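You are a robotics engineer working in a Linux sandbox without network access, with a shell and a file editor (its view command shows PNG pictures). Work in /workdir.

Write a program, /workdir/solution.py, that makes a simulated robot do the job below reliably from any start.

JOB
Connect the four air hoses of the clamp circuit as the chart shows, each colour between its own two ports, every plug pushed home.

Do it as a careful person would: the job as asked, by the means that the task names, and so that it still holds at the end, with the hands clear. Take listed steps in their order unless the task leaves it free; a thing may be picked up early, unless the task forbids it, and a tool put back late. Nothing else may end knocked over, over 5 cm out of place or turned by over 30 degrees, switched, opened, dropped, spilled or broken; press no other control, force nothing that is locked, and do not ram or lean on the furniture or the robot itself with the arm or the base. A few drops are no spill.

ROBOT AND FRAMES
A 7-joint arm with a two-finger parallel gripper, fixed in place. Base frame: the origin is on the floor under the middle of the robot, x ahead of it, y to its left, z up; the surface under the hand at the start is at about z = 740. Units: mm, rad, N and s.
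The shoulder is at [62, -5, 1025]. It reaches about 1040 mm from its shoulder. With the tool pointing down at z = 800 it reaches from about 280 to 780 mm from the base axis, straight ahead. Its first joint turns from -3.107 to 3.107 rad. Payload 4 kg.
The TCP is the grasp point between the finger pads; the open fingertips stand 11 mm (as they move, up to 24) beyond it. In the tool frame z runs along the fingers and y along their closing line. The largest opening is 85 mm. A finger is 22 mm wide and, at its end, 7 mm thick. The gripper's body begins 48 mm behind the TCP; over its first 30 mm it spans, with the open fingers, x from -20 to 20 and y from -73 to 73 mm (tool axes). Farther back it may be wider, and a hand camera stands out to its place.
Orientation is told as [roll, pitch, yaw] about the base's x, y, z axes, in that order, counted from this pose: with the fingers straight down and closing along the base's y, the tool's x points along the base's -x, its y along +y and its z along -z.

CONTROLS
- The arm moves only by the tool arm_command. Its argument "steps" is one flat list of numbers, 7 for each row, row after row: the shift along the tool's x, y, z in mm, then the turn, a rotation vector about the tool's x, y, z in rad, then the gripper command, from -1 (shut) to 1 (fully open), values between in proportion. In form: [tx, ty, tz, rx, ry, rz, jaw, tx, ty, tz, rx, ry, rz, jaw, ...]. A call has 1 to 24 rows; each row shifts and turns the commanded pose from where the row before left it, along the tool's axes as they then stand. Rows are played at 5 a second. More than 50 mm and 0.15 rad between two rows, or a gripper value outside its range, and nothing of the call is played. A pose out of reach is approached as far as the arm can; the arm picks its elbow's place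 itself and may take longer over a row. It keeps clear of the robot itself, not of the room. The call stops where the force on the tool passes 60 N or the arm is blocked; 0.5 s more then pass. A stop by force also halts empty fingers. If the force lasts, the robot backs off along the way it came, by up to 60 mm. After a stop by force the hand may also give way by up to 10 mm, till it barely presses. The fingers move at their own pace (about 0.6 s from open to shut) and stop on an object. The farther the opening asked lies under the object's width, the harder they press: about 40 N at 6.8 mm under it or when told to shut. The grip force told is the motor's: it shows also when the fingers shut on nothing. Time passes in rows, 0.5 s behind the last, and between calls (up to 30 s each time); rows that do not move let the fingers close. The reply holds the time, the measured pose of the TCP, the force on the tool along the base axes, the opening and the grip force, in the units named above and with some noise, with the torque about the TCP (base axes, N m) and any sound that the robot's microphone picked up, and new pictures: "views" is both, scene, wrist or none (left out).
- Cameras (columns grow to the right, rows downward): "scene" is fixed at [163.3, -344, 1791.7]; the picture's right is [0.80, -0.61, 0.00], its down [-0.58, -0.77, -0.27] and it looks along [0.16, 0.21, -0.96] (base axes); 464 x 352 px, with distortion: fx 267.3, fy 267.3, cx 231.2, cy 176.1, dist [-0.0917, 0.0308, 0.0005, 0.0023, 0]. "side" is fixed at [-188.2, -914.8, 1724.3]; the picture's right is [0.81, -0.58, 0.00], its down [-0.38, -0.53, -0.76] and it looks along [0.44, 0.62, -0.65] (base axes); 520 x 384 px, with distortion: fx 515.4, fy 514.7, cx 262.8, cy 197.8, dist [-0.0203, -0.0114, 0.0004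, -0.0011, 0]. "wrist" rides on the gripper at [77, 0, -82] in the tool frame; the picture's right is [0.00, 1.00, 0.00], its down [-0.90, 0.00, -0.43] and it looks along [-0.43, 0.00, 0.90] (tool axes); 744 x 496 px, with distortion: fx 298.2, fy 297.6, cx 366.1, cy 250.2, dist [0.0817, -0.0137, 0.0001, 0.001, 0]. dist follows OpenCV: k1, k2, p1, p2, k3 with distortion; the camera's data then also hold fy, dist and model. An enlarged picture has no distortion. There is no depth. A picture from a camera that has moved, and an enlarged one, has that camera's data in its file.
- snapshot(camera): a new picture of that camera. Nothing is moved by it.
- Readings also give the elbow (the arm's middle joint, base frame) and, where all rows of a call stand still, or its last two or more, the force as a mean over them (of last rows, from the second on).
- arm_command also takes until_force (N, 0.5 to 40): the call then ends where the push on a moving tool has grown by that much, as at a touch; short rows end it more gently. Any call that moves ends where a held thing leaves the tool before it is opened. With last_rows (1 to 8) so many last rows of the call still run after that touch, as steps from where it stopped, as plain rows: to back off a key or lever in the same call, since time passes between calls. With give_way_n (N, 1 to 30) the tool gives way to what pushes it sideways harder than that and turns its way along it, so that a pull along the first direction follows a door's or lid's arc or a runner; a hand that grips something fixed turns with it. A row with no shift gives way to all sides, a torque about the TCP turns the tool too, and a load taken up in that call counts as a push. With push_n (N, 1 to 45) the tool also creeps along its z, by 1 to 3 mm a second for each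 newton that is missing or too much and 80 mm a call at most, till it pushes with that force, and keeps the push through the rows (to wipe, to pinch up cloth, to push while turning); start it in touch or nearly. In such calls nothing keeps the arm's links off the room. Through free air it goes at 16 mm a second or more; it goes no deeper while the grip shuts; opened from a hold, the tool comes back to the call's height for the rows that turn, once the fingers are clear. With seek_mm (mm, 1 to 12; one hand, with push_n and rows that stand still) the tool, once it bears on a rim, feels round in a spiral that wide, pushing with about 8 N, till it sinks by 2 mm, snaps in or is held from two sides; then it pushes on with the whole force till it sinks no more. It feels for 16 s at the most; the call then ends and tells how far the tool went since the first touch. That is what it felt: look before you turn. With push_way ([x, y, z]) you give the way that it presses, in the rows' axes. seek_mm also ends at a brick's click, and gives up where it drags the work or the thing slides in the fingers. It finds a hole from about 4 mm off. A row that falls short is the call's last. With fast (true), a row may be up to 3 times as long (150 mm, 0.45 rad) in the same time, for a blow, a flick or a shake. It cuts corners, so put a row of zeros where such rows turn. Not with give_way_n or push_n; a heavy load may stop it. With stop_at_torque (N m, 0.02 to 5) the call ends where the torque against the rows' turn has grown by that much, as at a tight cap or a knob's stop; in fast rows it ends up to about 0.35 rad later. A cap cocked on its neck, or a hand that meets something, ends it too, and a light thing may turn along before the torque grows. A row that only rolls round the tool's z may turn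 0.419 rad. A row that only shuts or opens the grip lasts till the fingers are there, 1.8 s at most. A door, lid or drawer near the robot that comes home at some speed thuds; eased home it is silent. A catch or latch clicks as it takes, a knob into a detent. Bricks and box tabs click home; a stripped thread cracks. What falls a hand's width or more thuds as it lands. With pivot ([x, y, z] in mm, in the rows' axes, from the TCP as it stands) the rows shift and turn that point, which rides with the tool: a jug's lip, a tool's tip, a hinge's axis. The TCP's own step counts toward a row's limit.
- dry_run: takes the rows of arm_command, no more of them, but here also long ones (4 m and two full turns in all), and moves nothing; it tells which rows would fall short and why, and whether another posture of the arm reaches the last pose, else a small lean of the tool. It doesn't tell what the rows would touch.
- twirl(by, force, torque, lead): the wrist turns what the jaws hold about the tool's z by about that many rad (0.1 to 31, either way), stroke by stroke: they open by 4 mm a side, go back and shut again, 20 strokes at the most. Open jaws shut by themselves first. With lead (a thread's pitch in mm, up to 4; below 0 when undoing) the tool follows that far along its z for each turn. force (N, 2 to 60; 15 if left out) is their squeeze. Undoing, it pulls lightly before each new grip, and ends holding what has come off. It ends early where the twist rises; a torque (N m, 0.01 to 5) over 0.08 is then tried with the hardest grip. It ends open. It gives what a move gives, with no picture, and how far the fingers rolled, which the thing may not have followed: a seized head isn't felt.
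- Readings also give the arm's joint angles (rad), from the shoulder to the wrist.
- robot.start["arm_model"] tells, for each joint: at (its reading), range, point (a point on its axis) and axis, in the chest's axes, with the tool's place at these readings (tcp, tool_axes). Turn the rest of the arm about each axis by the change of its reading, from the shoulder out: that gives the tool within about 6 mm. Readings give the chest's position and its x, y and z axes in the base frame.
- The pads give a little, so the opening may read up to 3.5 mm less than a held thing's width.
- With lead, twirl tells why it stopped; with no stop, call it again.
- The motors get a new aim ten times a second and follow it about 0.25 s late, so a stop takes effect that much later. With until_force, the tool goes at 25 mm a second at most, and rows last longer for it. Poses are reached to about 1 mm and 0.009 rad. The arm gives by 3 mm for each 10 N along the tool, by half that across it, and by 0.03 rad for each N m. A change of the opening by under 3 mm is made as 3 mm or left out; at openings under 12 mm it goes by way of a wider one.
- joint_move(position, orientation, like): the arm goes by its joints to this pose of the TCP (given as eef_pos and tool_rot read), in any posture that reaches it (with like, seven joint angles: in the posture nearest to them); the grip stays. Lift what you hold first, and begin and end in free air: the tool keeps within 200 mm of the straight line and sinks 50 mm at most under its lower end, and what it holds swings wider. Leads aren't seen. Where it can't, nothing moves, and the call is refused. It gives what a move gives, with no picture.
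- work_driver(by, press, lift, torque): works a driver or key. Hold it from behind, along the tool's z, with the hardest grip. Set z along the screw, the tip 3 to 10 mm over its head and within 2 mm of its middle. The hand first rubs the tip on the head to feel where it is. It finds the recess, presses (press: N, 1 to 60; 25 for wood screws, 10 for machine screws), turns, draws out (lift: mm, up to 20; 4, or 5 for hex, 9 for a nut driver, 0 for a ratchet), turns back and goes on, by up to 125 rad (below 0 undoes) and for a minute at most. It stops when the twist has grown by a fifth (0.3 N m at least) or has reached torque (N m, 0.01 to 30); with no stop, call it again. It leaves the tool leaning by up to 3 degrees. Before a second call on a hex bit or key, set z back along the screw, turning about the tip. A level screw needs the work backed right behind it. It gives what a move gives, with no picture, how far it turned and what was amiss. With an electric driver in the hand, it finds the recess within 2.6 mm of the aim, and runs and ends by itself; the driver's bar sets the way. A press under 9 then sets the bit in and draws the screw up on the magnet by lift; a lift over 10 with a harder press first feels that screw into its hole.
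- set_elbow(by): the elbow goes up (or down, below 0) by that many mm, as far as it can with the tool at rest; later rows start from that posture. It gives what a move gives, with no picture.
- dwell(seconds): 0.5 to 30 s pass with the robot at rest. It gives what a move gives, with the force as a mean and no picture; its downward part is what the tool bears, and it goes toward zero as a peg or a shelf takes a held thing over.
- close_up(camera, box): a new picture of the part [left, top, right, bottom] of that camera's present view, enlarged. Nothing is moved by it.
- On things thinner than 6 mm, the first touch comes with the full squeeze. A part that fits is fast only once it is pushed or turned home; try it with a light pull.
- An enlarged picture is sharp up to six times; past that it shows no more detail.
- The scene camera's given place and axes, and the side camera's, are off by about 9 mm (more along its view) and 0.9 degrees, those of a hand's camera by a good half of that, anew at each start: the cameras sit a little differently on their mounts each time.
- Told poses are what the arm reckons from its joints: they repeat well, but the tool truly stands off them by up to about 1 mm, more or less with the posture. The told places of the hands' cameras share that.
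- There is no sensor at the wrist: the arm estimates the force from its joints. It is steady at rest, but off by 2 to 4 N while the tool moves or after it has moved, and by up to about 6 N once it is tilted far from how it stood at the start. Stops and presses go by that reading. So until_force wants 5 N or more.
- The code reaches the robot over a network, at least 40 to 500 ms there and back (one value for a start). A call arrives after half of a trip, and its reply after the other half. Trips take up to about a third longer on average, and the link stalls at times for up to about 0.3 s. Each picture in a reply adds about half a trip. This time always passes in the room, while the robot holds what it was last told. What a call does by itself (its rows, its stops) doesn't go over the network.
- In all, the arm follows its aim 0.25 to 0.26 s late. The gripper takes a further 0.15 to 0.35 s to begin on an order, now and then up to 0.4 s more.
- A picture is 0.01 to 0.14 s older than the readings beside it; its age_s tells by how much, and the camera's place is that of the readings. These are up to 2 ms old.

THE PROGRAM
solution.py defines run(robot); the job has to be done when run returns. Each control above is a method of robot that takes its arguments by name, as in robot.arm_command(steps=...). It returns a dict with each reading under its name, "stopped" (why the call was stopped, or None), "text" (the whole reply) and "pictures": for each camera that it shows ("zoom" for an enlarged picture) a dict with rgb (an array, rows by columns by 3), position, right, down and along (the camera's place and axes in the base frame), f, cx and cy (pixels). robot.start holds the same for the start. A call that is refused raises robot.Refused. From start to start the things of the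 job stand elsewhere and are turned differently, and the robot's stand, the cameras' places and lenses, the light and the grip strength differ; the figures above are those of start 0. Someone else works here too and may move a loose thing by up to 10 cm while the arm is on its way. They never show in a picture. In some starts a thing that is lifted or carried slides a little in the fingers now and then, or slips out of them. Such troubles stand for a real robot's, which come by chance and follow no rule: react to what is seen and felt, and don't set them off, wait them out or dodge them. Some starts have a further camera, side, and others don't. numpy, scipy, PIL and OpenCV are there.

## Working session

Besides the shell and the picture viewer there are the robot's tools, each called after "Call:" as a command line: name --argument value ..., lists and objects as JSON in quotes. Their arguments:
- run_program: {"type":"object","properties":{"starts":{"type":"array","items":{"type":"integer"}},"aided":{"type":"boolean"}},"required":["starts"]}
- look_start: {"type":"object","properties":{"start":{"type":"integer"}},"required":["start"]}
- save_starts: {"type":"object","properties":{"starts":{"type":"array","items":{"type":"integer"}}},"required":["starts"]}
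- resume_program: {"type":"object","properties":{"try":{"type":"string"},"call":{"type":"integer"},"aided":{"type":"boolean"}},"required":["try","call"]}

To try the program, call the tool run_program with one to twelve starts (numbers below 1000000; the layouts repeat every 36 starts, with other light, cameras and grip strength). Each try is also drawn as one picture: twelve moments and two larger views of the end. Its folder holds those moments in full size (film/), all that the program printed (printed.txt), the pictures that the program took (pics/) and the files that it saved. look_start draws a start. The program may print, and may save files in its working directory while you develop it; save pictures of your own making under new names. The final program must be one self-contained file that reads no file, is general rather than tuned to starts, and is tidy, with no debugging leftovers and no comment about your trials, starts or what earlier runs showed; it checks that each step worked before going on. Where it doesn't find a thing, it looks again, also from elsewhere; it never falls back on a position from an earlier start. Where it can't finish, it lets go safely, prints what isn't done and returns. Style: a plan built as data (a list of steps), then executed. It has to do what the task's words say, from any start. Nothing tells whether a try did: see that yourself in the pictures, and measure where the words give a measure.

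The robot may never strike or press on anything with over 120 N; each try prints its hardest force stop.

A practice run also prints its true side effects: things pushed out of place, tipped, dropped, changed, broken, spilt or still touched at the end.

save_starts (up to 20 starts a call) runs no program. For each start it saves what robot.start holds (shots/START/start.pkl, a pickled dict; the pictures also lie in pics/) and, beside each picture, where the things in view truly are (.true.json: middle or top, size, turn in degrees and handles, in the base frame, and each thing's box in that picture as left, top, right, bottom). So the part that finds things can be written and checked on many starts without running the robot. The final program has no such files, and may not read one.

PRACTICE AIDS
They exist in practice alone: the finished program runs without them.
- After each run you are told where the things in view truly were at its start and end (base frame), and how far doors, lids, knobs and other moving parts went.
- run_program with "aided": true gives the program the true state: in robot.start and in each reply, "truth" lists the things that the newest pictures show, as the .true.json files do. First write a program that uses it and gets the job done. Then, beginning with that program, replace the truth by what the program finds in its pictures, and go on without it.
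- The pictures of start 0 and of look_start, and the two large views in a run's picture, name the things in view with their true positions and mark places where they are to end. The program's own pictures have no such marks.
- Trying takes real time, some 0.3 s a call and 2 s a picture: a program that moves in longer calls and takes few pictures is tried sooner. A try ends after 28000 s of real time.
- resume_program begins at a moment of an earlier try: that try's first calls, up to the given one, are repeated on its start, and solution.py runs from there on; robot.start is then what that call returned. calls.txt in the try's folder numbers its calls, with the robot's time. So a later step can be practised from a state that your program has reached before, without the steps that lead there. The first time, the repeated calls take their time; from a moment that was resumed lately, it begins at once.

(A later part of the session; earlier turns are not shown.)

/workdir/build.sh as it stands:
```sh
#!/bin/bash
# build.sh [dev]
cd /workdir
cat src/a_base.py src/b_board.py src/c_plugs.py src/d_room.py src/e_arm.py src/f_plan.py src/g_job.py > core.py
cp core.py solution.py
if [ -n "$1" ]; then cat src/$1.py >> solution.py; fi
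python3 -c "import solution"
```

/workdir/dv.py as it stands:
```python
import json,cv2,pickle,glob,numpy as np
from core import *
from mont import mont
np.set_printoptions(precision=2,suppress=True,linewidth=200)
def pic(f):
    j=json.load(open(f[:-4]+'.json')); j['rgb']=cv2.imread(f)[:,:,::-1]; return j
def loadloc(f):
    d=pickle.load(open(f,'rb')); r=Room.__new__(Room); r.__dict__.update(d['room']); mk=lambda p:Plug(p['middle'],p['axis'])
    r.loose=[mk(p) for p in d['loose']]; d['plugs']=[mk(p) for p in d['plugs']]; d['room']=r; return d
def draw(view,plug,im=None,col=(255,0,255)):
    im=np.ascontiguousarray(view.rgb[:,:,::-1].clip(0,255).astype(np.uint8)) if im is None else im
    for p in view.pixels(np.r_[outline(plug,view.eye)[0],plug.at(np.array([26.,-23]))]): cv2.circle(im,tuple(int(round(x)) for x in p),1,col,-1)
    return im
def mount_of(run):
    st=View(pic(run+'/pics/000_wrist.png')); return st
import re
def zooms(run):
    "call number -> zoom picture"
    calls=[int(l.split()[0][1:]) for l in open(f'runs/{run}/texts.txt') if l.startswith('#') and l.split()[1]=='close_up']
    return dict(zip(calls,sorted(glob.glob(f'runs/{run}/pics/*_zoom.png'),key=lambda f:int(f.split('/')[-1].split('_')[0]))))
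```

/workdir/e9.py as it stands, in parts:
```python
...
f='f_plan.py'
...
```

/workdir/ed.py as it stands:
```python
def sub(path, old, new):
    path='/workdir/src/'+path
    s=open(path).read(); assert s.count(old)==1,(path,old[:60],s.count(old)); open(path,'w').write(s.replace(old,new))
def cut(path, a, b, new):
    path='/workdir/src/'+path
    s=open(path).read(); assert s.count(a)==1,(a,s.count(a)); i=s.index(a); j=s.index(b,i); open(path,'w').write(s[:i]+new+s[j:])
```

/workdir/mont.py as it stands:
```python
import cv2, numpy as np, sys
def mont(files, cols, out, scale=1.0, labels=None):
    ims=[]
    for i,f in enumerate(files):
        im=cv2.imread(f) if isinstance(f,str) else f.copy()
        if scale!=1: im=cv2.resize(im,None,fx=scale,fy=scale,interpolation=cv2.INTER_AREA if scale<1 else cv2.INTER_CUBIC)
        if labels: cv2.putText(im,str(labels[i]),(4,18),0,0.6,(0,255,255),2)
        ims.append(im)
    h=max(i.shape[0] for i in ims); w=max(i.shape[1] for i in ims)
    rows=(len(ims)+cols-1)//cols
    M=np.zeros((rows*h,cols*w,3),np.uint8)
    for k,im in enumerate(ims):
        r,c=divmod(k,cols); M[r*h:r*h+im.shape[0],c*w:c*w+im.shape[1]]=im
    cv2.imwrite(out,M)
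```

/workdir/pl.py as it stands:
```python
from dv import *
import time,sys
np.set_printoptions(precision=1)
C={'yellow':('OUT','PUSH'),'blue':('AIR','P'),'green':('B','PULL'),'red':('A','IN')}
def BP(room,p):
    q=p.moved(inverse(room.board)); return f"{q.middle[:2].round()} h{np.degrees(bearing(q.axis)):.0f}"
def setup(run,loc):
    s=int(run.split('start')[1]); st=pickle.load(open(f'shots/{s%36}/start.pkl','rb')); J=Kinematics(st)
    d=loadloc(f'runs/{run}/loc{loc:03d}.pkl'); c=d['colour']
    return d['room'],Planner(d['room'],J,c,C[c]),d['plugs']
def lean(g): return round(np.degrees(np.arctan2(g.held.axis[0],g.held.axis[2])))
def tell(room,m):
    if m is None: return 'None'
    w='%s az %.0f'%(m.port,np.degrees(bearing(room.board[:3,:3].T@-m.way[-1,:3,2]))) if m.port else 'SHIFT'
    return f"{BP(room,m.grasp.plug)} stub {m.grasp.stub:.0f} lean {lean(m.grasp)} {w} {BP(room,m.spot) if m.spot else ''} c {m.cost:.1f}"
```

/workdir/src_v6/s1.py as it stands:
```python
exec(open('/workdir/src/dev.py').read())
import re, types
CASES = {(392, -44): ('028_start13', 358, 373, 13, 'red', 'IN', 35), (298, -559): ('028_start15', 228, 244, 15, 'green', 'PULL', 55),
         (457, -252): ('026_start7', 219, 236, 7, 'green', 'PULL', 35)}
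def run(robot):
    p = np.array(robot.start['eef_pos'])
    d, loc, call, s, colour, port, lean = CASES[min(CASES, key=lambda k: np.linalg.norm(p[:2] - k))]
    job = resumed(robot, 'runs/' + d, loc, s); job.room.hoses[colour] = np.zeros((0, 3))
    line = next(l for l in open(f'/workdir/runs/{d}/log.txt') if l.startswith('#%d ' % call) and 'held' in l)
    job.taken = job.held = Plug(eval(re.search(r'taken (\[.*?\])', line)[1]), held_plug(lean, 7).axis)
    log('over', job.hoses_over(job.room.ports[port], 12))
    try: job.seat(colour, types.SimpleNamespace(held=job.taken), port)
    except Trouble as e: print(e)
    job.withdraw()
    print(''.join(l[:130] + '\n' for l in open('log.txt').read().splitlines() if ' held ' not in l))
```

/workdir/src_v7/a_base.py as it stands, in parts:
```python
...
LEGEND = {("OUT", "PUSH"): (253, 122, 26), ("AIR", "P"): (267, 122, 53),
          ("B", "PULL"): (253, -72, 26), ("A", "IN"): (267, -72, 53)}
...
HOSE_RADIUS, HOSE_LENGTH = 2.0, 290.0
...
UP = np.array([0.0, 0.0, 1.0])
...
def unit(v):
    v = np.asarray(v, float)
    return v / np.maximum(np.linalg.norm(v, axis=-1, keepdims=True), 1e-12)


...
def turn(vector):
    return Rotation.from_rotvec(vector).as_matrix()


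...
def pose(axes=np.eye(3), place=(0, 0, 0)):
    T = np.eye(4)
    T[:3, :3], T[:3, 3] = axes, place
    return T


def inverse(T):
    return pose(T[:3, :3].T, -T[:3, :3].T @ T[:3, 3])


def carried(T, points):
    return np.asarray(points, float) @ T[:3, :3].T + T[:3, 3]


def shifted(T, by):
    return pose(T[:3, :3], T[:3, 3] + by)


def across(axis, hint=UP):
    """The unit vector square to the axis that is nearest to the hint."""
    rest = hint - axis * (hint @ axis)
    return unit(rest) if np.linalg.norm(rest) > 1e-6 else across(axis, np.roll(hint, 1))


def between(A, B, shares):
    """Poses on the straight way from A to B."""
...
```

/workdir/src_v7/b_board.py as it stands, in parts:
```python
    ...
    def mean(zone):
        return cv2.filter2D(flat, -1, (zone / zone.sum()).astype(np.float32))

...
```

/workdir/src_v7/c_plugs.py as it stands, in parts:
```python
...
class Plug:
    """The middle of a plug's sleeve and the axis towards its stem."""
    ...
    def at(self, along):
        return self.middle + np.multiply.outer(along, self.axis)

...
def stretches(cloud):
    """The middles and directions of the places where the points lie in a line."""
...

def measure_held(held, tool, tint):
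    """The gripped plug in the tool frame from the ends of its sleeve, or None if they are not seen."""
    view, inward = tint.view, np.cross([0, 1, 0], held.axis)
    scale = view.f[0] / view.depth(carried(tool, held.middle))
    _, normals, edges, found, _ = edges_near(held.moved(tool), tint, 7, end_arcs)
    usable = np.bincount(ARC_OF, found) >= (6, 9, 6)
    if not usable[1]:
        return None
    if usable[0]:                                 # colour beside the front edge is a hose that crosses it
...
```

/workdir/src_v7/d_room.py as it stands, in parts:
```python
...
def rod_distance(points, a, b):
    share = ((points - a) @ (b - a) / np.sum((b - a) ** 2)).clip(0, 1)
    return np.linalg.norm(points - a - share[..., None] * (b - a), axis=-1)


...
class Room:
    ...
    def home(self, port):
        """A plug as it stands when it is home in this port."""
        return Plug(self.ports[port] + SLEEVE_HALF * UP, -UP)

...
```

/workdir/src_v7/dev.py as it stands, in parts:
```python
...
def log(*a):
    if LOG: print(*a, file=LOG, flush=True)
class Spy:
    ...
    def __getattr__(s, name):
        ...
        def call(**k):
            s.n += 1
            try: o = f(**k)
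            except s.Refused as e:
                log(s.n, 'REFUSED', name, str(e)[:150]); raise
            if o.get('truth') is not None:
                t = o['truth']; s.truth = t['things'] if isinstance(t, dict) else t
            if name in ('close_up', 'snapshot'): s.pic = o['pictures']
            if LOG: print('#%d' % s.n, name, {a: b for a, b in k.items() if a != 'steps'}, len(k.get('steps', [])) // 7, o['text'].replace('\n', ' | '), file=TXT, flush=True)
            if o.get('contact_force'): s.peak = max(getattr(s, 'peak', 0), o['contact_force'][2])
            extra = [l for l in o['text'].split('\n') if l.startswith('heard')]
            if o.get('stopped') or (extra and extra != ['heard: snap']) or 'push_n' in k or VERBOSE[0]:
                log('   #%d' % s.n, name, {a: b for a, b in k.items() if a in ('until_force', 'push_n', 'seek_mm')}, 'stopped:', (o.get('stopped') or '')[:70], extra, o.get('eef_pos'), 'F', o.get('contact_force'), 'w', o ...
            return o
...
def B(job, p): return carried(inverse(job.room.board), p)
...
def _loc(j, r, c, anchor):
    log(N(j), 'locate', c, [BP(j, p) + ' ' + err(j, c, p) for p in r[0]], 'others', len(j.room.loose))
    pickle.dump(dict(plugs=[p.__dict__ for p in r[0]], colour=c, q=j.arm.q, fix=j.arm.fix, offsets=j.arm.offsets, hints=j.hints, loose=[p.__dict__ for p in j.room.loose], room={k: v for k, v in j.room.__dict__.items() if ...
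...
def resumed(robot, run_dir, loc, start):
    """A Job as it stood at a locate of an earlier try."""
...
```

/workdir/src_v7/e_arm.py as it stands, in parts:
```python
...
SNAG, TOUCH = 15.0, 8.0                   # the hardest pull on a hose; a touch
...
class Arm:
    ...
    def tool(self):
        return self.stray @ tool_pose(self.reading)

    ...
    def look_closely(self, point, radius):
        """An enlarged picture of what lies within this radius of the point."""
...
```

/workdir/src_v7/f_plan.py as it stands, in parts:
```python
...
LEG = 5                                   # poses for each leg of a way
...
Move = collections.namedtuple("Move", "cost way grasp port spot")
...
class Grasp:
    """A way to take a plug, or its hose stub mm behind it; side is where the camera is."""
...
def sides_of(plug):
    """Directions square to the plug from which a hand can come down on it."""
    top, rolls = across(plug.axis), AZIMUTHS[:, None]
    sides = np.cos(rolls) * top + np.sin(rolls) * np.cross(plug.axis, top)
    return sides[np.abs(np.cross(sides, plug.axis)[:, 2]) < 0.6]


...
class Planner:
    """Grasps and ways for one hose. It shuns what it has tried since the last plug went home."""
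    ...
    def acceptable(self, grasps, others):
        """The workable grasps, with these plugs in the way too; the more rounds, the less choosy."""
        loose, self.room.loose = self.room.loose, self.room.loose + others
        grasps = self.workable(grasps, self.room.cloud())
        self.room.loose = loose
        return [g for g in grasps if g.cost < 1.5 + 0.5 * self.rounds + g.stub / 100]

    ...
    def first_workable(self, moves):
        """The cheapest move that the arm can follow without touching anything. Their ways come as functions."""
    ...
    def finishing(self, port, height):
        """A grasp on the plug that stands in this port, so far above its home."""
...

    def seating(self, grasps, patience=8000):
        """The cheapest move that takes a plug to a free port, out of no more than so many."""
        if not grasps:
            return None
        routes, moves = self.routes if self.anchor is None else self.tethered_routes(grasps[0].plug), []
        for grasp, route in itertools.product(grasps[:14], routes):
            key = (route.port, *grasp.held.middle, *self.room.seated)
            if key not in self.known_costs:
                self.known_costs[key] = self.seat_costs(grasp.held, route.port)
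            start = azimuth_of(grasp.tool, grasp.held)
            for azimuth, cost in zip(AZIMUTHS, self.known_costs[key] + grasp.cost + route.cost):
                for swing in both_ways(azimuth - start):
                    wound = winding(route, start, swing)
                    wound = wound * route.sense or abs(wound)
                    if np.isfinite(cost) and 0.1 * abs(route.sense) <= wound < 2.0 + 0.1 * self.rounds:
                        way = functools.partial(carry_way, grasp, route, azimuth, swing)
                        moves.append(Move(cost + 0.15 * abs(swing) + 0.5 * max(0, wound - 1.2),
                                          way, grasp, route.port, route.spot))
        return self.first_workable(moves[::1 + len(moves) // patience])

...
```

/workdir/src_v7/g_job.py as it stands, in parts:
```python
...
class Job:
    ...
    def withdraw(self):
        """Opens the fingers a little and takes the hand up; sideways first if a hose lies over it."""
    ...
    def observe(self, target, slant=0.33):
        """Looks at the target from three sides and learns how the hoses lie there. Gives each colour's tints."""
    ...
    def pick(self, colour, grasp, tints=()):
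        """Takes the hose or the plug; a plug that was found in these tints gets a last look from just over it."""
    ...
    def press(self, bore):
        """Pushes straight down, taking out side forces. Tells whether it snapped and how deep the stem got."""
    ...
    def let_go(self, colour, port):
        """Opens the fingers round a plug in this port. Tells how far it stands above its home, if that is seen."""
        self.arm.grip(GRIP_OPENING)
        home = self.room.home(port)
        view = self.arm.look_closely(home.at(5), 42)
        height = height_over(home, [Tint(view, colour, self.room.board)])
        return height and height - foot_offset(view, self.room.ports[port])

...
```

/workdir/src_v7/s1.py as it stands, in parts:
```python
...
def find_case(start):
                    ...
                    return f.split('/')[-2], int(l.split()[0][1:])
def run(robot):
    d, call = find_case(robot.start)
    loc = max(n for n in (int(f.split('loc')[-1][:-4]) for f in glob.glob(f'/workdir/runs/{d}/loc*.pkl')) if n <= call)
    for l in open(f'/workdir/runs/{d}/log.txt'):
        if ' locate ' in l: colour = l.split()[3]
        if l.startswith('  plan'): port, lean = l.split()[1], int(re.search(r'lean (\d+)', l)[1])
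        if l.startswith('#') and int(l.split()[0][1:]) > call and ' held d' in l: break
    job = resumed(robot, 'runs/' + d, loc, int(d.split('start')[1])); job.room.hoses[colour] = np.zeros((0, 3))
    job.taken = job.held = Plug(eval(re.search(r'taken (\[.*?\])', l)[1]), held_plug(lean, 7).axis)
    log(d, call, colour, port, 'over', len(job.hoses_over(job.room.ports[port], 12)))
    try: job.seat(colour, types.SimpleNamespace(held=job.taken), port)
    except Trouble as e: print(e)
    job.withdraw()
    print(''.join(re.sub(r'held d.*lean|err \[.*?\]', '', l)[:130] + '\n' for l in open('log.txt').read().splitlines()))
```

```bash
cd /workdir && cat > e14.py <<'E'
from ed import *
sub('f_plan.py','''    def seating(self, grasps, patience=8000):''','''    def freeing(self, port):
        """The move that draws a hose out from under the plug in this port, or None."""
        room, top, moves = self.room, self.room.ports[port] + HOSE_RADIUS * UP, []
        for colour, cloud in room.hoses.items():
            under = cloud[np.linalg.norm(cloud - top, axis=1) < 16]
            if colour == self.colour or len(under) < 2:
                continue
            holds = [Plug(*stretch) for stretch in stretches(cloud) if 20 < np.linalg.norm(stretch[0] - top) < 60]
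            grasps = [Grasp(hold, lean, 5, side, np.linalg.norm(hold.middle - top))
                      for hold in holds for lean in (70, 90, 110) for side in sides_of(hold)]
            for g in self.acceptable(grasps, [room.home(port)])[:20]:
                along = min(holds, key=lambda hold: np.linalg.norm(hold.middle - top)).axis
                out = unit(np.cross(UP, along))
                out *= np.copysign(1, out @ (under.mean(axis=0) - top))
                end = top + (g.stub + 14) * unit(unit(g.plug.middle - top) + out + 0.2 * UP)
                way = np.array([shifted(g.tool, share * (end - g.plug.middle)) for share in np.linspace(0, 1, 2 * LEG)])
                moves.append(Move(g.cost, way.copy, g, None, None))
        return self.first_workable(moves)

    def seating(self, grasps, patience=8000):''')
E
python3 e14.py; cat > src/s2.py <<'E'

exec(open('/workdir/src/s1.py').read().split('def run(robot):\n    d, call')[0])
def run(robot):
    d, call = find_case(robot.start)
    loc = max(n for n in (int(f.split('loc')[-1][:-4]) for f in glob.glob(f'/workdir/runs/{d}/loc*.pkl')) if n <= call)
    for l in open(f'/workdir/runs/{d}/log.txt'):
        if l.startswith('#') and int(l.split()[0][1:]) > call: break
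        if ' locate ' in l: colour = l.split()[3]
        if l.startswith('  plan'): port = l.split()[1]
    job = resumed(robot, 'runs/' + d, loc, int(d.split('start')[1])); job.room.hoses[colour] = np.zeros((0, 3))
    arm, room = job.arm, job.room
    arm.move(shifted(arm.tool, -45 * arm.tool[:3, 2]), stride=12, touch=SNAG)
    job.withdraw()
    job.observe(room.ports[port], slant=0.5)
    _loc(job, ([], []), colour, None)
    planner = Planner(room, job.joints, colour, [p for p in LEGEND if port in p][0])
    grasp = planner.finishing(port, 2)
    move = planner.freeing(port)
    log('free', move and (B(job, move.grasp.plug.middle), move.grasp.stub, move.cost, B(job, carried(move.way[-1], move.grasp.held.middle))))
    if move:
        job.pick(colour, move.grasp)
        arm.look_closely(room.ports[port], 60)
        for T in move.way[1:]:
            arm.move(T, touch=25); log('  F', arm.load, arm.reading['grip_width'])
        arm.look_closely(room.ports[port], 60)
        job.withdraw()
    job.pick(colour, grasp)
    job.press(room.ports[port]); job.let_go(colour, port)
    job.withdraw()
    print(''.join(re.sub(r'held d.*lean|err \[.*?\]', '', l)[:150] + '\n' for l in open('log.txt').read().splitlines()))
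E
./build.sh s2
```

```text
(no output)
```

Call:
resume_program --try "040_start44" --call 387 --aided true

```text
start 44: the program ran to its end; ended at 1277 s after 65 calls; force stops 0; side effects: none; picture: runs/041_start44/film.png
truly, at the start (base frame, mm): blue air hose middle [243.0, -774.0, 743.0]; blue hose plug middle [238.0, -667.0, 747.0], turned 75.0 degrees; blue hose plug middle [316.0, -696.0, 747.0], turned 66.0 degrees; red air hose middle [617.0, -177.0, 743.0]; red hose plug middle [511.0, -185.0, 747.0], turned 35.0 degrees; red hose plug middle [550.0, -259.0, 747.0], turned 29.0 degrees; yellow air hose middle [50.0, -692.0, 743.0]; yellow hose plug middle [86.0, -591.0, 747.0], turned 49.0 degrees; yellow hose plug middle [148.0, -648.0, 747.0], turned 36.0 degrees; green air hose middle [735.0, -188.0, 743.0]; green hose plug middle [629.0, -200.0, 747.0], turned -141.0 degrees; green hose plug middle [670.0, -273.0, 747.0], turned 45.0 degrees
truly, at the end (base frame, mm): blue air hose middle [428.0, -315.0, 819.0]; blue hose plug middle [474.0, -304.0, 810.0], turned 60.0 degrees; blue hose plug middle [381.0, -380.0, 810.0], turned -120.0 degrees; red air hose middle [617.0, -176.0, 743.0]; red hose plug middle [511.0, -185.0, 747.0], turned 35.0 degrees; red hose plug middle [550.0, -259.0, 747.0], turned 48.0 degrees; yellow air hose middle [300.0, -559.0, 830.0]; yellow hose plug middle [264.0, -497.0, 810.0], turned -149.0 degrees; yellow hose plug middle [369.0, -511.0, 810.0], turned 146.0 degrees; green air hose middle [335.0, -639.0, 786.0]; green hose plug middle [302.0, -577.0, 812.0], turned 149.0 degrees; green hose plug middle [257.0, -748.0, 747.0], turned -41.0 degrees
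#12 1176s locate green [] others 0
free (array([  59.3, -230.3,   74.3]), np.float64(45.346437276481595), np.float64(0.903464372764816), array([  98.6, -248.2,   82.1]))
#18 1190s  picked w 2.8 F [-1.6 -0.6 -0.8]
  F [-0.1  0.2 -1.1] 2.8
  F [ 0.7  0.5 -1.7] 2.8
  F [ 1.   1.  -2.5] 2.8
  F [ 1.5  3.7 -2. ] 2.8
  F [ 3.1  6.6 -3.9] 2.8
  F [ 4.6  8.9 -4.2] 2.8
  F [ 3.7 13.5 -2.9] 2.8
  F [ 3.3 17.1 -1.7] 2.8
  F [ 1.7 25.3 -0.5] 2.8
   #31 arm_command {'until_force': 8.0} stopped: stopped in row 2: the force on the tool changed by as much as was aske [] [278.8, -631.1, 856.4] F [-
   #33 arm_command {'until_force': 8.0} stopped: stopped in row 3: the force on the tool changed by as much as was aske [] [295.1, -603.3, 850.2] F [-
#42 1236s  picked w 16.0 F [-0.6 -0.2 -0.2]
#60 1264s  press False depth 15.5 peak 46
  height 1.5065036875933648 [1.5] [75.]
  height foot 0.0
#62 1266s  LET_GO 1.5065036875933648 {}
```

```bash
cd /workdir && cat > zs.py <<'E'
from dv import *
import sys
z=zooms(sys.argv[1]); ks=[k for k in z if int(sys.argv[2])<=k<=int(sys.argv[3])]; print(ks)
mont([cv2.resize(cv2.imread(z[k]),(744,496)) for k in ks],3,'v/m.png',float(sys.argv[4]) if len(sys.argv)>4 else 0.7)
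E
python3 zs.py 041_start44 8 70
```

```text
[9, 12, 19, 29, 62]
```

View /workdir/v/m.png

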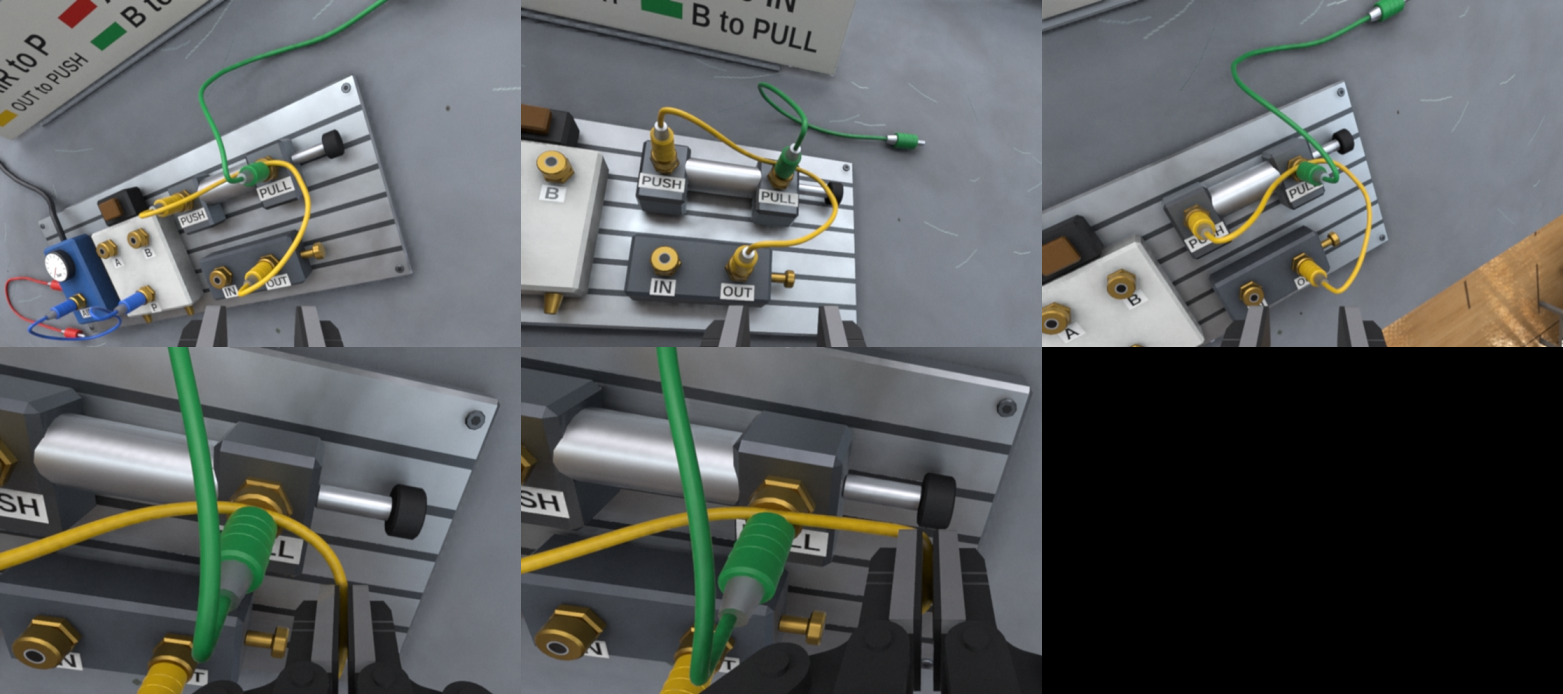

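```bash
cd /workdir && cat > e15.py <<'E'
from ed import *
sub('f_plan.py',"unit(unit(g.plug.middle - top) + out + 0.2 * UP)","unit(0.5 * across(out, g.plug.middle - top) + out + 0.1 * UP)")
E
python3 e15.py; ./build.sh s2; grep -n "def across" -A4 src/a_base.py
```

```text
103:def across(axis, hint=UP):
104-    """The unit vector square to the axis that is nearest to the hint."""
105-    rest = hint - axis * (hint @ axis)
106-    return unit(rest) if np.linalg.norm(rest) > 1e-6 else across(axis, np.roll(hint, 1))
107-
```

Call:
resume_program --try "040_start44" --call 387 --aided true

```text
start 44: the program ran to its end; ended at 1274 s after 63 calls; force stops 0; side effects: none; picture: runs/042_start44/film.png
truly, at the start (base frame, mm): blue air hose middle [243.0, -774.0, 743.0]; blue hose plug middle [238.0, -667.0, 747.0], turned 75.0 degrees; blue hose plug middle [316.0, -696.0, 747.0], turned 66.0 degrees; red air hose middle [617.0, -177.0, 743.0]; red hose plug middle [511.0, -185.0, 747.0], turned 35.0 degrees; red hose plug middle [550.0, -259.0, 747.0], turned 29.0 degrees; yellow air hose middle [50.0, -692.0, 743.0]; yellow hose plug middle [86.0, -591.0, 747.0], turned 49.0 degrees; yellow hose plug middle [148.0, -648.0, 747.0], turned 36.0 degrees; green air hose middle [735.0, -188.0, 743.0]; green hose plug middle [629.0, -200.0, 747.0], turned -141.0 degrees; green hose plug middle [670.0, -273.0, 747.0], turned 45.0 degrees
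truly, at the end (base frame, mm): blue air hose middle [428.0, -315.0, 819.0]; blue hose plug middle [474.0, -304.0, 810.0], turned 60.0 degrees; blue hose plug middle [381.0, -380.0, 810.0], turned -120.0 degrees; red air hose middle [617.0, -176.0, 743.0]; red hose plug middle [511.0, -185.0, 747.0], turned 35.0 degrees; red hose plug middle [550.0, -259.0, 747.0], turned 48.0 degrees; yellow air hose middle [288.0, -544.0, 823.0]; yellow hose plug middle [264.0, -497.0, 810.0], turned -149.0 degrees; yellow hose plug middle [369.0, -511.0, 810.0], turned 146.0 degrees; green air hose middle [334.0, -642.0, 788.0]; green hose plug middle [302.0, -577.0, 813.0], turned 125.0 degrees; green hose plug middle [258.0, -750.0, 748.0], turned -41.0 degrees
#12 1176s locate green [] others 0
free (array([  58.2, -230.4,   74.8]), np.float64(46.162647185260575), np.float64(0.9116264718526057), array([  36.7, -228.2,   77. ]))
#18 1190s  picked w 2.5 F [-1.9  0.4  1.1]
  F [ 1.7 -0.8 -3. ] 2.8
  F [ 3.9 -1.8 -3.6] 2.8
  F [ 5.7 -2.2 -4.5] 2.8
  F [ 6.3 -2.2 -4.2] 2.8
  F [ 4.9 -2.3 -4.1] 2.8
  F [ 1.9 -2.6 -3.9] 2.5
  F [ 0.3 -2.6 -2.1] 2.5
  F [ 0.7 -2.8 -2.1] 2.5
  F [ 2.5 -3.6 -3.5] 2.5
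#39 1232s  picked w 16.0 F [ 0.4  0.2 -1.1]
#58 1261s  press False depth 14.8 peak 48
  height 2.402245830157237 [2.4] [74.]
  height foot 0.0
#60 1263s  LET_GO 2.402245830157237 {}
```

```bash
cd /workdir && cat > t64.py <<'E'
from pl import *
for run in ('041_start44','042_start44'):
    room,p,_=setup(run,12)
    top=room.ports['PULL']; c=room.hoses['yellow']; d=(c-top)@room.board[:3,:3]
    d=d[np.linalg.norm(d,axis=1)<30]; print(d[np.argsort(d[:,1])].round().astype(int).tolist())
E
python3 t64.py; sed -n 1,75p src/c_plugs.py; sed -n 235,262p src/c_plugs.py
```

```text
[[-7, -28, 5], [-4, -27, 3], [-5, -27, 5], [0, -19, 1], [1, -17, 2], [0, -17, 3], [2, -13, 2], [3, -12, 2], [5, 21, 4], [4, 22, 6]]
[[-6, -28, 5], [-5, -27, 5], [1, -19, 0], [0, -17, 3], [1, -16, 2], [2, -13, 2], [2, -12, 3], [5, 20, 4], [4, 21, 5]]
# ------------------------------------------------------------------ finding plugs and hoses
# Where a plug's colour ends (at the stem, before and behind the ferrule): the place along its axis,
# the outer and inner radius there, and how far to either side the edge is looked for.
ARCS = [(SLEEVE_HALF, SHOULDER_RADIUS, STEM_RADIUS, (0.5, 1.2, 2, 4.2, 5, 5.6, 6.1)),
        (-SLEEVE_HALF, SHOULDER_RADIUS, FERRULE_RADIUS, (0.5, 1.5, 2.5, 3.3, 4, 5.7, 6.2)),
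        (FERRULE_END, NECK_RADIUS, HOSE_RADIUS, np.linspace(0.1, 1, 7))]
ARC_OF = np.repeat([0, 1, 2], 14)


class Plug:
    """The middle of a plug's sleeve and the axis towards its stem."""

    def __init__(self, middle, axis):
        self.middle, self.axis = np.array(middle, float), unit(axis)

    def at(self, along):
        return self.middle + np.multiply.outer(along, self.axis)

    def moved(self, T):
        return Plug(carried(T, self.middle), T[:3, :3] @ self.axis)

    def off(self, other):
        return (np.linalg.norm(self.middle - other.middle),
                np.arccos(np.clip(self.axis @ other.axis, -1, 1)))


def corners(box):
    return np.array(list(itertools.product(*box)), float)


def ramp(values, low, high):
    return ((values - low) / (high - low)).clip(0, 1)


class Tint:
    """One hose colour in one view.

    share (0 to 1) says where it is, body also where other hoses cross it, and strength marks its edges."""

    def __init__(self, view, colour, board):
        self.view = view
        rgb = balanced(view.rgb)
        hue, saturation, value = cv2.split(cv2.cvtColor(cv2.GaussianBlur(rgb, (0, 0), 0.6), cv2.COLOR_RGB2HSV))
        off = (hue - HUES[colour] + 180) % 360 - 180
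        if colour == "yellow":
            share = ramp(off, -8, -4) * ramp(off, 22, 14) * ramp(saturation, 0.35, 0.6)
            alike, strict = BRASS_PARTS, ramp(off + 25 * (saturation - 0.72), -3.5, -0.5)
        else:
            share = ramp(np.abs(off), 22, 12) * ramp(saturation, 0.25, 0.5)
            alike, strict = [SUPPLY] * (colour == "blue"), ramp(off + 25 * (saturation - 0.66), -3.5, -0.5)
        doubtful = np.zeros(hue.shape, np.uint8)
        for box in alike:
            points = carried(board, corners(box))
            if view.depth(points).max() > 10:
                cv2.fillConvexPoly(doubtful, cv2.convexHull(view.pixels(points).round().astype(np.int32)), 1)
        doubtful = cv2.dilate(doubtful, np.ones((5, 5), np.uint8)) > 0
        gate = np.where(doubtful, strict, 1) * ramp(value, 14, 30)
        self.share = (share * gate).astype(np.float32)
        other = cv2.dilate(((saturation > 0.4) & (np.abs(off) > 30)).astype(np.uint8), np.ones((5, 5)))
        self.body = np.maximum(self.share, other * cv2.morphologyEx(self.share, cv2.MORPH_CLOSE, np.ones((13, 13))))
        pure = cv2.cvtColor(np.float32([[[HUES[colour], 1, 1]]]), cv2.COLOR_HSV2RGB)[0, 0]
        near = cv2.dilate(self.share, np.ones((5, 5), np.uint8))
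        self.strength = ((rgb @ unit(pure - pure.mean())).clip(0) * np.where(doubtful, strict, near)).astype(np.float32)

    def ridge(self):
        """Pixels along the middle of the coloured lines."""
        thickness = cv2.distanceTransform((self.share > 0.5).astype(np.uint8), cv2.DIST_L2, cv2.DIST_MASK_PRECISE)
        rows, columns = np.nonzero((thickness >= cv2.dilate(thickness, np.ones((3, 3))) - 0.5) & (thickness > 0))
        return np.c_[columns, rows][::1 + len(rows) // 1500]

    def blobs(self, z):
        """The middles of patches that are as thick as a sleeve at about this height."""
        view = self.view
        solid = cv2.morphologyEx((self.body > 0.5).astype(np.uint8), cv2.MORPH_CLOSE, np.ones((2, 2), np.uint8))
        solid = np.roll(solid, (-1, -1), axis=(0, 1))
            plugs.append(plug)
    kept = []
    for plug in sorted(plugs, key=lambda plug: -plug.quality):
        if all(plug.off(other)[0] > 13 for other in kept):
            kept.append(plug)
    return kept


def thinned(points):
    """One of the points for each cube of 4 mm."""
    return points[np.unique(np.round(points / 4), axis=0, return_index=True)[1]]


def hose_points(tints, board):
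    """Points that show the colour in all of the views."""
    shares = [(tint.view, cv2.GaussianBlur(tint.share, (0, 0), 1.5)) for tint in tints]
    clouds = [np.zeros((0, 3))]
    for tint in tints:
        if len(pixels := tint.ridge()):
            low, high = (tint.view.at_height(pixels, board[2, 3] + z) for z in (-5, 165))
            points = np.linspace(low, high, 170, axis=1)
            votes = np.min([sample(share, view.pixels(points)) for view, share in shares], axis=0)
            votes = ndimage.gaussian_filter1d(votes, 2, axis=1, mode="constant") * np.linspace(1, 0.9, 170)
            clouds.append(points[np.arange(len(points)), votes.argmax(axis=1)][votes.max(axis=1) > 0.35])
    return thinned(np.concatenate(clouds))


def stretches(cloud):
```

```bash
cd /workdir && cat > e15.py <<'E'
from ed import *
cut('f_plan.py','    def freeing(self, port):','    def seating(self, grasps, patience=8000):','''    def freeing(self, port):
        """The move that draws a hose out from under the plug in this port, or None."""
        plug, top, moves = self.room.home(port), self.room.ports[port] + HOSE_RADIUS * UP, []
        for cloud in self.room.hoses.values():
            cloud = cloud[rod_distance(cloud, plug.at(-50), plug.at(30)) > 11]
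            near = (cloud[np.linalg.norm((cloud - top) * [1, 1, 2], axis=1) < 38] - top)[:, :2]
            if len(near) < 5:
                continue
            along, out = np.linalg.svd(near - near.mean(axis=0))[2]
            beside = np.polyfit(near @ along, near @ out, 2)[-1]
            out = np.r_[out, 0] * np.copysign(1, beside)
            grasps = [Grasp(hold, lean, 5, side, stub) for hold in itertools.starmap(Plug, stretches(cloud))
                      if 20 < (stub := np.linalg.norm(hold.middle - top)) < 60 and abs(beside) < 13
                      for lean in (70, 90, 110) for side in sides_of(hold)]
            for g in self.acceptable(grasps, [plug]):
                end = top + (g.stub + 14) * unit(out + 0.5 * across(out, g.plug.middle - top) + 0.1 * UP)
                way = between(g.tool, shifted(g.tool, end - g.plug.middle), np.linspace(0, 1, 2 * LEG))
                moves.append(Move(g.cost, way.copy, g, None, None))
        return self.first_workable(moves)

''')
E
python3 e15.py; ./build.sh s2
```

```text
(no output)
```

Call:
resume_program --try "040_start44" --call 387 --aided true

```text
start 44: the program ran to its end; ended at 1256 s after 49 calls; force stops 0; side effects: none; picture: runs/043_start44/film.png
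truly, at the start (base frame, mm): blue air hose middle [243.0, -774.0, 743.0]; blue hose plug middle [238.0, -667.0, 747.0], turned 75.0 degrees; blue hose plug middle [316.0, -696.0, 747.0], turned 66.0 degrees; red air hose middle [617.0, -177.0, 743.0]; red hose plug middle [511.0, -185.0, 747.0], turned 35.0 degrees; red hose plug middle [550.0, -259.0, 747.0], turned 29.0 degrees; yellow air hose middle [50.0, -692.0, 743.0]; yellow hose plug middle [86.0, -591.0, 747.0], turned 49.0 degrees; yellow hose plug middle [148.0, -648.0, 747.0], turned 36.0 degrees; green air hose middle [735.0, -188.0, 743.0]; green hose plug middle [629.0, -200.0, 747.0], turned -141.0 degrees; green hose plug middle [670.0, -273.0, 747.0], turned 45.0 degrees
truly, at the end (base frame, mm): blue air hose middle [428.0, -315.0, 819.0]; blue hose plug middle [474.0, -304.0, 810.0], turned 60.0 degrees; blue hose plug middle [381.0, -380.0, 810.0], turned -120.0 degrees; red air hose middle [617.0, -176.0, 743.0]; red hose plug middle [511.0, -185.0, 747.0], turned 35.0 degrees; red hose plug middle [550.0, -259.0, 747.0], turned 48.0 degrees; yellow air hose middle [306.0, -558.0, 836.0]; yellow hose plug middle [264.0, -497.0, 810.0], turned -148.0 degrees; yellow hose plug middle [369.0, -510.0, 810.0], turned 146.0 degrees; green air hose middle [336.0, -637.0, 777.0]; green hose plug middle [302.0, -577.0, 810.0], turned 136.0 degrees; green hose plug middle [257.0, -749.0, 747.0], turned -41.0 degrees
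#12 1176s locate green [] others 0
free (array([  53.1, -231.1,   77.1]), np.float64(50.40091880113739), np.float64(1.0723199380714965), array([ 136. , -229.2,   76.7]))
#18 1190s  picked w 2.5 F [-0.9 -1.6  0.1]
  F [-0.9  0.  -1.5] 2.5
  F [-2.4  1.3 -1.2] 2.5
  F [-3.1  2.2 -0.2] 2.5
  F [-1.7  2.2  0.8] 2.5
  F [-2.2  9.2  0.8] 2.8
  F [-3.7 19.2  3.7] 2.8
  F [-6.5 27.2  4.1] 2.8
   #27 arm_command {'until_force': 25} stopped: stopped in row 2: the arm was blocked; the commanded pose is now the m [] [305.7, -610.0, 837.6] F [-5
  F [-4.  10.6  0.3] 2.5
  F [-9.3 27.6  2.4] 2.8
#38 1234s  picked w 16.0 F [-0.8 -1.8 -0.1]
#44 1243s  press True depth 12.9 peak 18
  height -0.39988856864962763 [-0.4] [74.]
  height foot 0.0
#46 1245s  LET_GO -0.39988856864962763 {}
```

```bash
cd /workdir && cat > zs.py <<'E'
from dv import *
import sys
fs=sorted(glob.glob(f'runs/{sys.argv[1]}/pics/*_zoom.png'),key=lambda f:int(f.split('/')[-1].split('_')[0]))
ks=[int(l.split()[0][1:]) for l in open(f'runs/{sys.argv[1]}/texts.txt') if l.startswith('#') and l.split()[1]=='close_up']
z=dict(zip(ks[::-1],fs[::-1])); ks=[k for k in ks if int(sys.argv[2])<=k<=int(sys.argv[3])]; print(ks)
mont([cv2.resize(cv2.imread(z[k]),(744,496)) for k in ks],3,'v/m.png',float(sys.argv[4]) if len(sys.argv)>4 else 0.7)
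E
python3 zs.py 043_start44 18 70
```

```text
[19, 29, 46]
```

View /workdir/v/m.png

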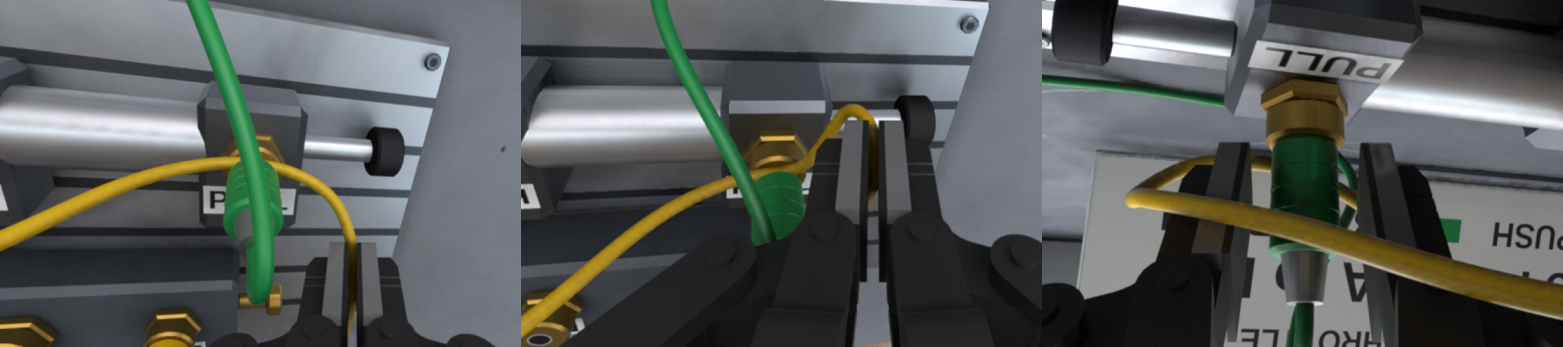

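```bash
cd /workdir && cat > e15.py <<'E'
from ed import *
cut('f_plan.py','                end = top + (g.stub + 14)','        return self.first_workable(moves)\n\n    def seating','''                spoke = g.plug.middle - top
                swings = turn(np.outer(np.linspace(0, 1.3, 2 * LEG).clip(0, 1), np.sign(np.cross(spoke, out)) * UP))
                way = np.array([pose(swing, top - swing @ (top - pull * unit(spoke))) @ g.tool
                                for swing, pull in zip(swings, np.linspace(-14, 14, 2 * LEG).clip(0))])
                moves.append(Move(g.cost + g.stub / 30, way.copy, g, None, None))
''')
sub('s2.py','touch=25','touch=15')
E
python3 e15.py; ./build.sh s2
```

```text
(no output)
```

Call:
resume_program --try "040_start44" --call 387 --aided true

```text
start 44: the program ran to its end; ended at 1312 s after 78 calls; force stops 0; side effects: none; picture: runs/044_start44/film.png
truly, at the start (base frame, mm): blue air hose middle [243.0, -774.0, 743.0]; blue hose plug middle [238.0, -667.0, 747.0], turned 75.0 degrees; blue hose plug middle [316.0, -696.0, 747.0], turned 66.0 degrees; red air hose middle [617.0, -177.0, 743.0]; red hose plug middle [511.0, -185.0, 747.0], turned 35.0 degrees; red hose plug middle [550.0, -259.0, 747.0], turned 29.0 degrees; yellow air hose middle [50.0, -692.0, 743.0]; yellow hose plug middle [86.0, -591.0, 747.0], turned 49.0 degrees; yellow hose plug middle [148.0, -648.0, 747.0], turned 36.0 degrees; green air hose middle [735.0, -188.0, 743.0]; green hose plug middle [629.0, -200.0, 747.0], turned -141.0 degrees; green hose plug middle [670.0, -273.0, 747.0], turned 45.0 degrees
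truly, at the end (base frame, mm): blue air hose middle [428.0, -315.0, 819.0]; blue hose plug middle [474.0, -304.0, 810.0], turned 60.0 degrees; blue hose plug middle [381.0, -380.0, 810.0], turned -120.0 degrees; red air hose middle [617.0, -176.0, 743.0]; red hose plug middle [511.0, -185.0, 747.0], turned 35.0 degrees; red hose plug middle [550.0, -259.0, 747.0], turned 48.0 degrees; yellow air hose middle [296.0, -556.0, 832.0]; yellow hose plug middle [264.0, -497.0, 810.0], turned -144.0 degrees; yellow hose plug middle [369.0, -511.0, 810.0], turned 146.0 degrees; green air hose middle [335.0, -641.0, 787.0]; green hose plug middle [302.0, -577.0, 812.0], turned 135.0 degrees; green hose plug middle [257.0, -748.0, 747.0], turned -41.0 degrees
#12 1176s locate green [] others 0
free (array([  57.2, -231.1,   74.9]), np.float64(47.26565107031033), np.float64(2.498178213046781), array([ 104.4, -249.5,   79.4]))
#18 1190s  picked w 2.5 F [-1.4 -1.4  1. ]
  F [-0.2  1.5 -1.8] 2.5
  F [-0.4  1.3 -3.3] 2.5
  F [-1.7  2.8 -1.9] 2.5
  F [-1.6  7.1 -1.7] 2.8
  F [-2.3 11.2  0.8] 2.8
  F [-3.1 23.8  3. ] 2.8
  F [-2.8 29.4  2. ] 2.8
   #27 arm_command {'until_force': 15} stopped: stopped in row 2: the arm was blocked; the commanded pose is now the m [] [281.4, -607.1, 839.8] F [-2
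  F [-1.4 11.8 -0.3] 2.8
   #28 arm_command {'until_force': 15} stopped: stopped in row 1: the force on the tool changed by as much as was aske [] [286.3, -606.4, 838.2] F [-3
  F [-1.8 10.7 -0.9] 2.8
   #32 arm_command {'until_force': 8.0} stopped: stopped in row 2: the force on the tool changed by as much as was aske [] [289.7, -607.7, 871.9] F [-
#32 1214s  RISE HELD [ 288.9 -608.1  870.9] [-1.7 -1.7 -0.1]
   #34 arm_command {'until_force': 8.0} stopped: stopped in row 4: the force on the tool changed by as much as was aske [] [299.5, -573.3, 845.1] F [-
   #37 arm_command {'until_force': 8.0} stopped: stopped in row 3: the force on the tool changed by as much as was aske [] [311.0, -611.3, 842.4] F [-
   #40 arm_command {'until_force': 8.0} stopped: stopped in row 2: the force on the tool changed by as much as was aske [] [283.9, -613.6, 842.9] F [-
   #43 arm_command {'until_force': 8.0} stopped: stopped in row 4: the force on the tool changed by as much as was aske [] [256.3, -592.1, 843.5] F [-
#54 1270s  picked w 14.8 F [ 0.4 -3.2  0.8]
#73 1299s  press False depth 14.1 peak 50
  height 1.7323755268118328 [1.7] [74.]
  height foot 0.0
#75 1301s  LET_GO 1.7323755268118328 {}
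```

```bash
cd /workdir && cat > e15.py <<'E'
from ed import *
cut('f_plan.py','    def freeing(self, port):','    def seating(self, grasps, patience=8000):','''    def freeing(self, port):
        """The move that swings a hose out from under the plug in this port, or None."""
        room, moves = self.room, []
        plug, top = room.home(port), room.ports[port] + HOSE_RADIUS * UP
        for colour, cloud in room.hoses.items():
            cloud = cloud[rod_distance(cloud, plug.at(-50), plug.at(30)) > 11]
            if (out := passing_side(cloud, top)) is None:
                continue
            ends = [room.home(other).at(-40) for other in room.seated if room.seated[other] == colour]
            grasps = [Grasp(hold, lean, 5, side, stub) for hold in itertools.starmap(Plug, stretches(cloud))
                      if 20 < (stub := np.linalg.norm(hold.middle - top)) < 60
                      for lean in (70, 90, 110) for side in sides_of(hold)]
            for g in self.acceptable(grasps, [plug]):
                spoke = g.plug.middle - top
                swings = turn(np.outer(np.linspace(0, 1.3, 2 * LEG).clip(0, 1), np.sign(np.cross(spoke, out)) * UP))
                way = np.array([pose(swing, top - swing @ (top - pull * unit(spoke))) @ g.tool
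                                for swing, pull in zip(swings, np.linspace(-12, 12, 2 * LEG).clip(0))])
                end = max(ends, key=lambda end: end @ spoke, default=top)
                slack = np.diff(np.linalg.norm([carried(tool, g.held.middle) - end for tool in way[[0, -1]]], axis=1))
                moves.append(Move(g.cost + g.stub / 30 + max(0, *slack) / 8, way.copy, g, None, None))
        return self.first_workable(moves)

''')
sub('c_plugs.py','def measure_held(','''def passing_side(cloud, place):
    """The level direction to the side on which a hose passes right by this place, or None."""
    near = (cloud[np.linalg.norm((cloud - place) * [1, 1, 2], axis=1) < 38] - place)[:, :2]
    if len(near) < 5:
        return None
    along, out = np.linalg.svd(near - near.mean(axis=0))[2]
    beside = np.polyfit(near @ along, near @ out, 2)[-1]
    return np.r_[out, 0] * np.copysign(1, beside) if abs(beside) < 13 else None


def measure_held(''')
sub('s2.py','''        arm.look_closely(room.ports[port], 60)
        job.withdraw()''','''        arm.look_closely(room.ports[port], 60)
        arm.move(*move.way[-2:1:-1], stride=8, touch=SNAG)
        job.withdraw()''')
E
python3 e15.py; ./build.sh s2; cat > t64.py <<'E'
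from pl import *
for run in ('041_start44','044_start44'):
    room,p,_=setup(run,12); p.rounds=1; I=inverse(room.board)
    print([carried(I,m).round().tolist() for m,_ in stretches(room.hoses['yellow']) if np.linalg.norm(m-room.ports['PULL'])<65])
    fw=p.first_workable
    def f(ms):
        for m in sorted(ms,key=lambda m:m.cost)[::8][:8]: print('  %.1f g %.1f stub %.0f'%(m.cost,m.grasp.cost,m.grasp.stub),carried(I,m.grasp.plug.middle))
        return fw(ms)
    p.first_workable=f
    m=p.freeing('PULL'); print(m.cost,carried(I,m.grasp.plug.middle))
E
python3 t64.py
```

```text
[[43.0, -230.0, 83.0], [59.0, -230.0, 74.0], [70.0, -227.0, 68.0], [83.0, -215.0, 61.0], [87.0, -167.0, 68.0], [85.0, -157.0, 77.0], [84.0, -148.0, 86.0]]
  5.3 g 1.3 stub 42 [  85.4 -156.8   77.1]
  6.3 g 1.1 stub 54 [  83.7 -148.3   86.1]
  6.8 g 1.5 stub 54 [  83.7 -148.3   86.1]
  7.5 g 0.9 stub 45 [  59.3 -230.3   74.3]
  7.9 g 1.3 stub 45 [  59.3 -230.3   74.3]
  8.1 g 1.6 stub 45 [  59.3 -230.3   74.3]
  9.8 g 1.4 stub 59 [  42.6 -230.1   82.8]
  10.0 g 1.5 stub 59 [  42.6 -230.1   82.8]
5.322425849243578 [  85.4 -156.8   77.1]
[[43.0, -230.0, 82.0], [57.0, -231.0, 75.0], [70.0, -227.0, 69.0], [79.0, -220.0, 64.0], [87.0, -167.0, 68.0], [85.0, -156.0, 78.0], [83.0, -148.0, 87.0]]
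  5.2 g 1.1 stub 43 [  85.2 -156.    78. ]
  6.4 g 2.3 stub 43 [  85.2 -156.    78. ]
  6.8 g 1.5 stub 55 [  83.4 -147.8   87. ]
  7.6 g 2.3 stub 55 [  83.4 -147.8   87. ]
  8.0 g 1.2 stub 47 [  57.2 -231.1   74.9]
  9.5 g 1.2 stub 58 [  43.4 -230.3   82.4]
  9.9 g 1.5 stub 58 [  43.4 -230.3   82.4]
  10.1 g 1.8 stub 58 [  43.4 -230.3   82.4]
5.227912768392959 [  85.2 -156.    78. ]
```

Call:
resume_program --try "040_start44" --call 387 --aided true

```text
start 44: the program ran to its end; ended at 1262 s after 52 calls; force stops 0; side effects: none; picture: runs/045_start44/film.png
truly, at the start (base frame, mm): blue air hose middle [243.0, -774.0, 743.0]; blue hose plug middle [238.0, -667.0, 747.0], turned 75.0 degrees; blue hose plug middle [316.0, -696.0, 747.0], turned 66.0 degrees; red air hose middle [617.0, -177.0, 743.0]; red hose plug middle [511.0, -185.0, 747.0], turned 35.0 degrees; red hose plug middle [550.0, -259.0, 747.0], turned 29.0 degrees; yellow air hose middle [50.0, -692.0, 743.0]; yellow hose plug middle [86.0, -591.0, 747.0], turned 49.0 degrees; yellow hose plug middle [148.0, -648.0, 747.0], turned 36.0 degrees; green air hose middle [735.0, -188.0, 743.0]; green hose plug middle [629.0, -200.0, 747.0], turned -141.0 degrees; green hose plug middle [670.0, -273.0, 747.0], turned 45.0 degrees
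truly, at the end (base frame, mm): blue air hose middle [428.0, -315.0, 819.0]; blue hose plug middle [474.0, -304.0, 810.0], turned 60.0 degrees; blue hose plug middle [381.0, -380.0, 810.0], turned -120.0 degrees; red air hose middle [617.0, -176.0, 743.0]; red hose plug middle [511.0, -185.0, 747.0], turned 35.0 degrees; red hose plug middle [550.0, -259.0, 747.0], turned 48.0 degrees; yellow air hose middle [295.0, -554.0, 828.0]; yellow hose plug middle [264.0, -497.0, 810.0], turned -149.0 degrees; yellow hose plug middle [369.0, -511.0, 810.0], turned 146.0 degrees; green air hose middle [336.0, -642.0, 786.0]; green hose plug middle [302.0, -577.0, 811.0], turned 132.0 degrees; green hose plug middle [257.0, -748.0, 747.0], turned -41.0 degrees
#12 1176s locate green [] others 0
free (array([  85.8, -157.5,   76.3]), np.float64(41.0551105444633), np.float64(5.254873556938645), array([ 126.2, -170.8,   81.1]))
#19 1194s  picked w 2.8 F [-0.2 -0.2  1.6]
  F [-0.7  0.2 -1.2] 2.8
  F [ 2.1  1.3 -2.3] 2.8
  F [ 4.   1.6 -1.1] 2.8
  F [2.2 0.6 0.3] 2.8
  F [ 1.8  1.8 -1.2] 2.8
  F [-2.   3.2 -2.5] 2.8
  F [-5.5  7.1 -2.5] 2.8
  F [ 0.9  6.8 -0.7] 2.8
  F [1.7 8.4 0.5] 2.8
#41 1240s  picked w 14.8 F [ 0.5 -1.9 -0.9]
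#47 1249s  press True depth 11.0 peak 20
  height 0.8839421548825648 [0.9] [73.]
  height foot 0.0
#49 1251s  LET_GO 0.8839421548825648 {}
```

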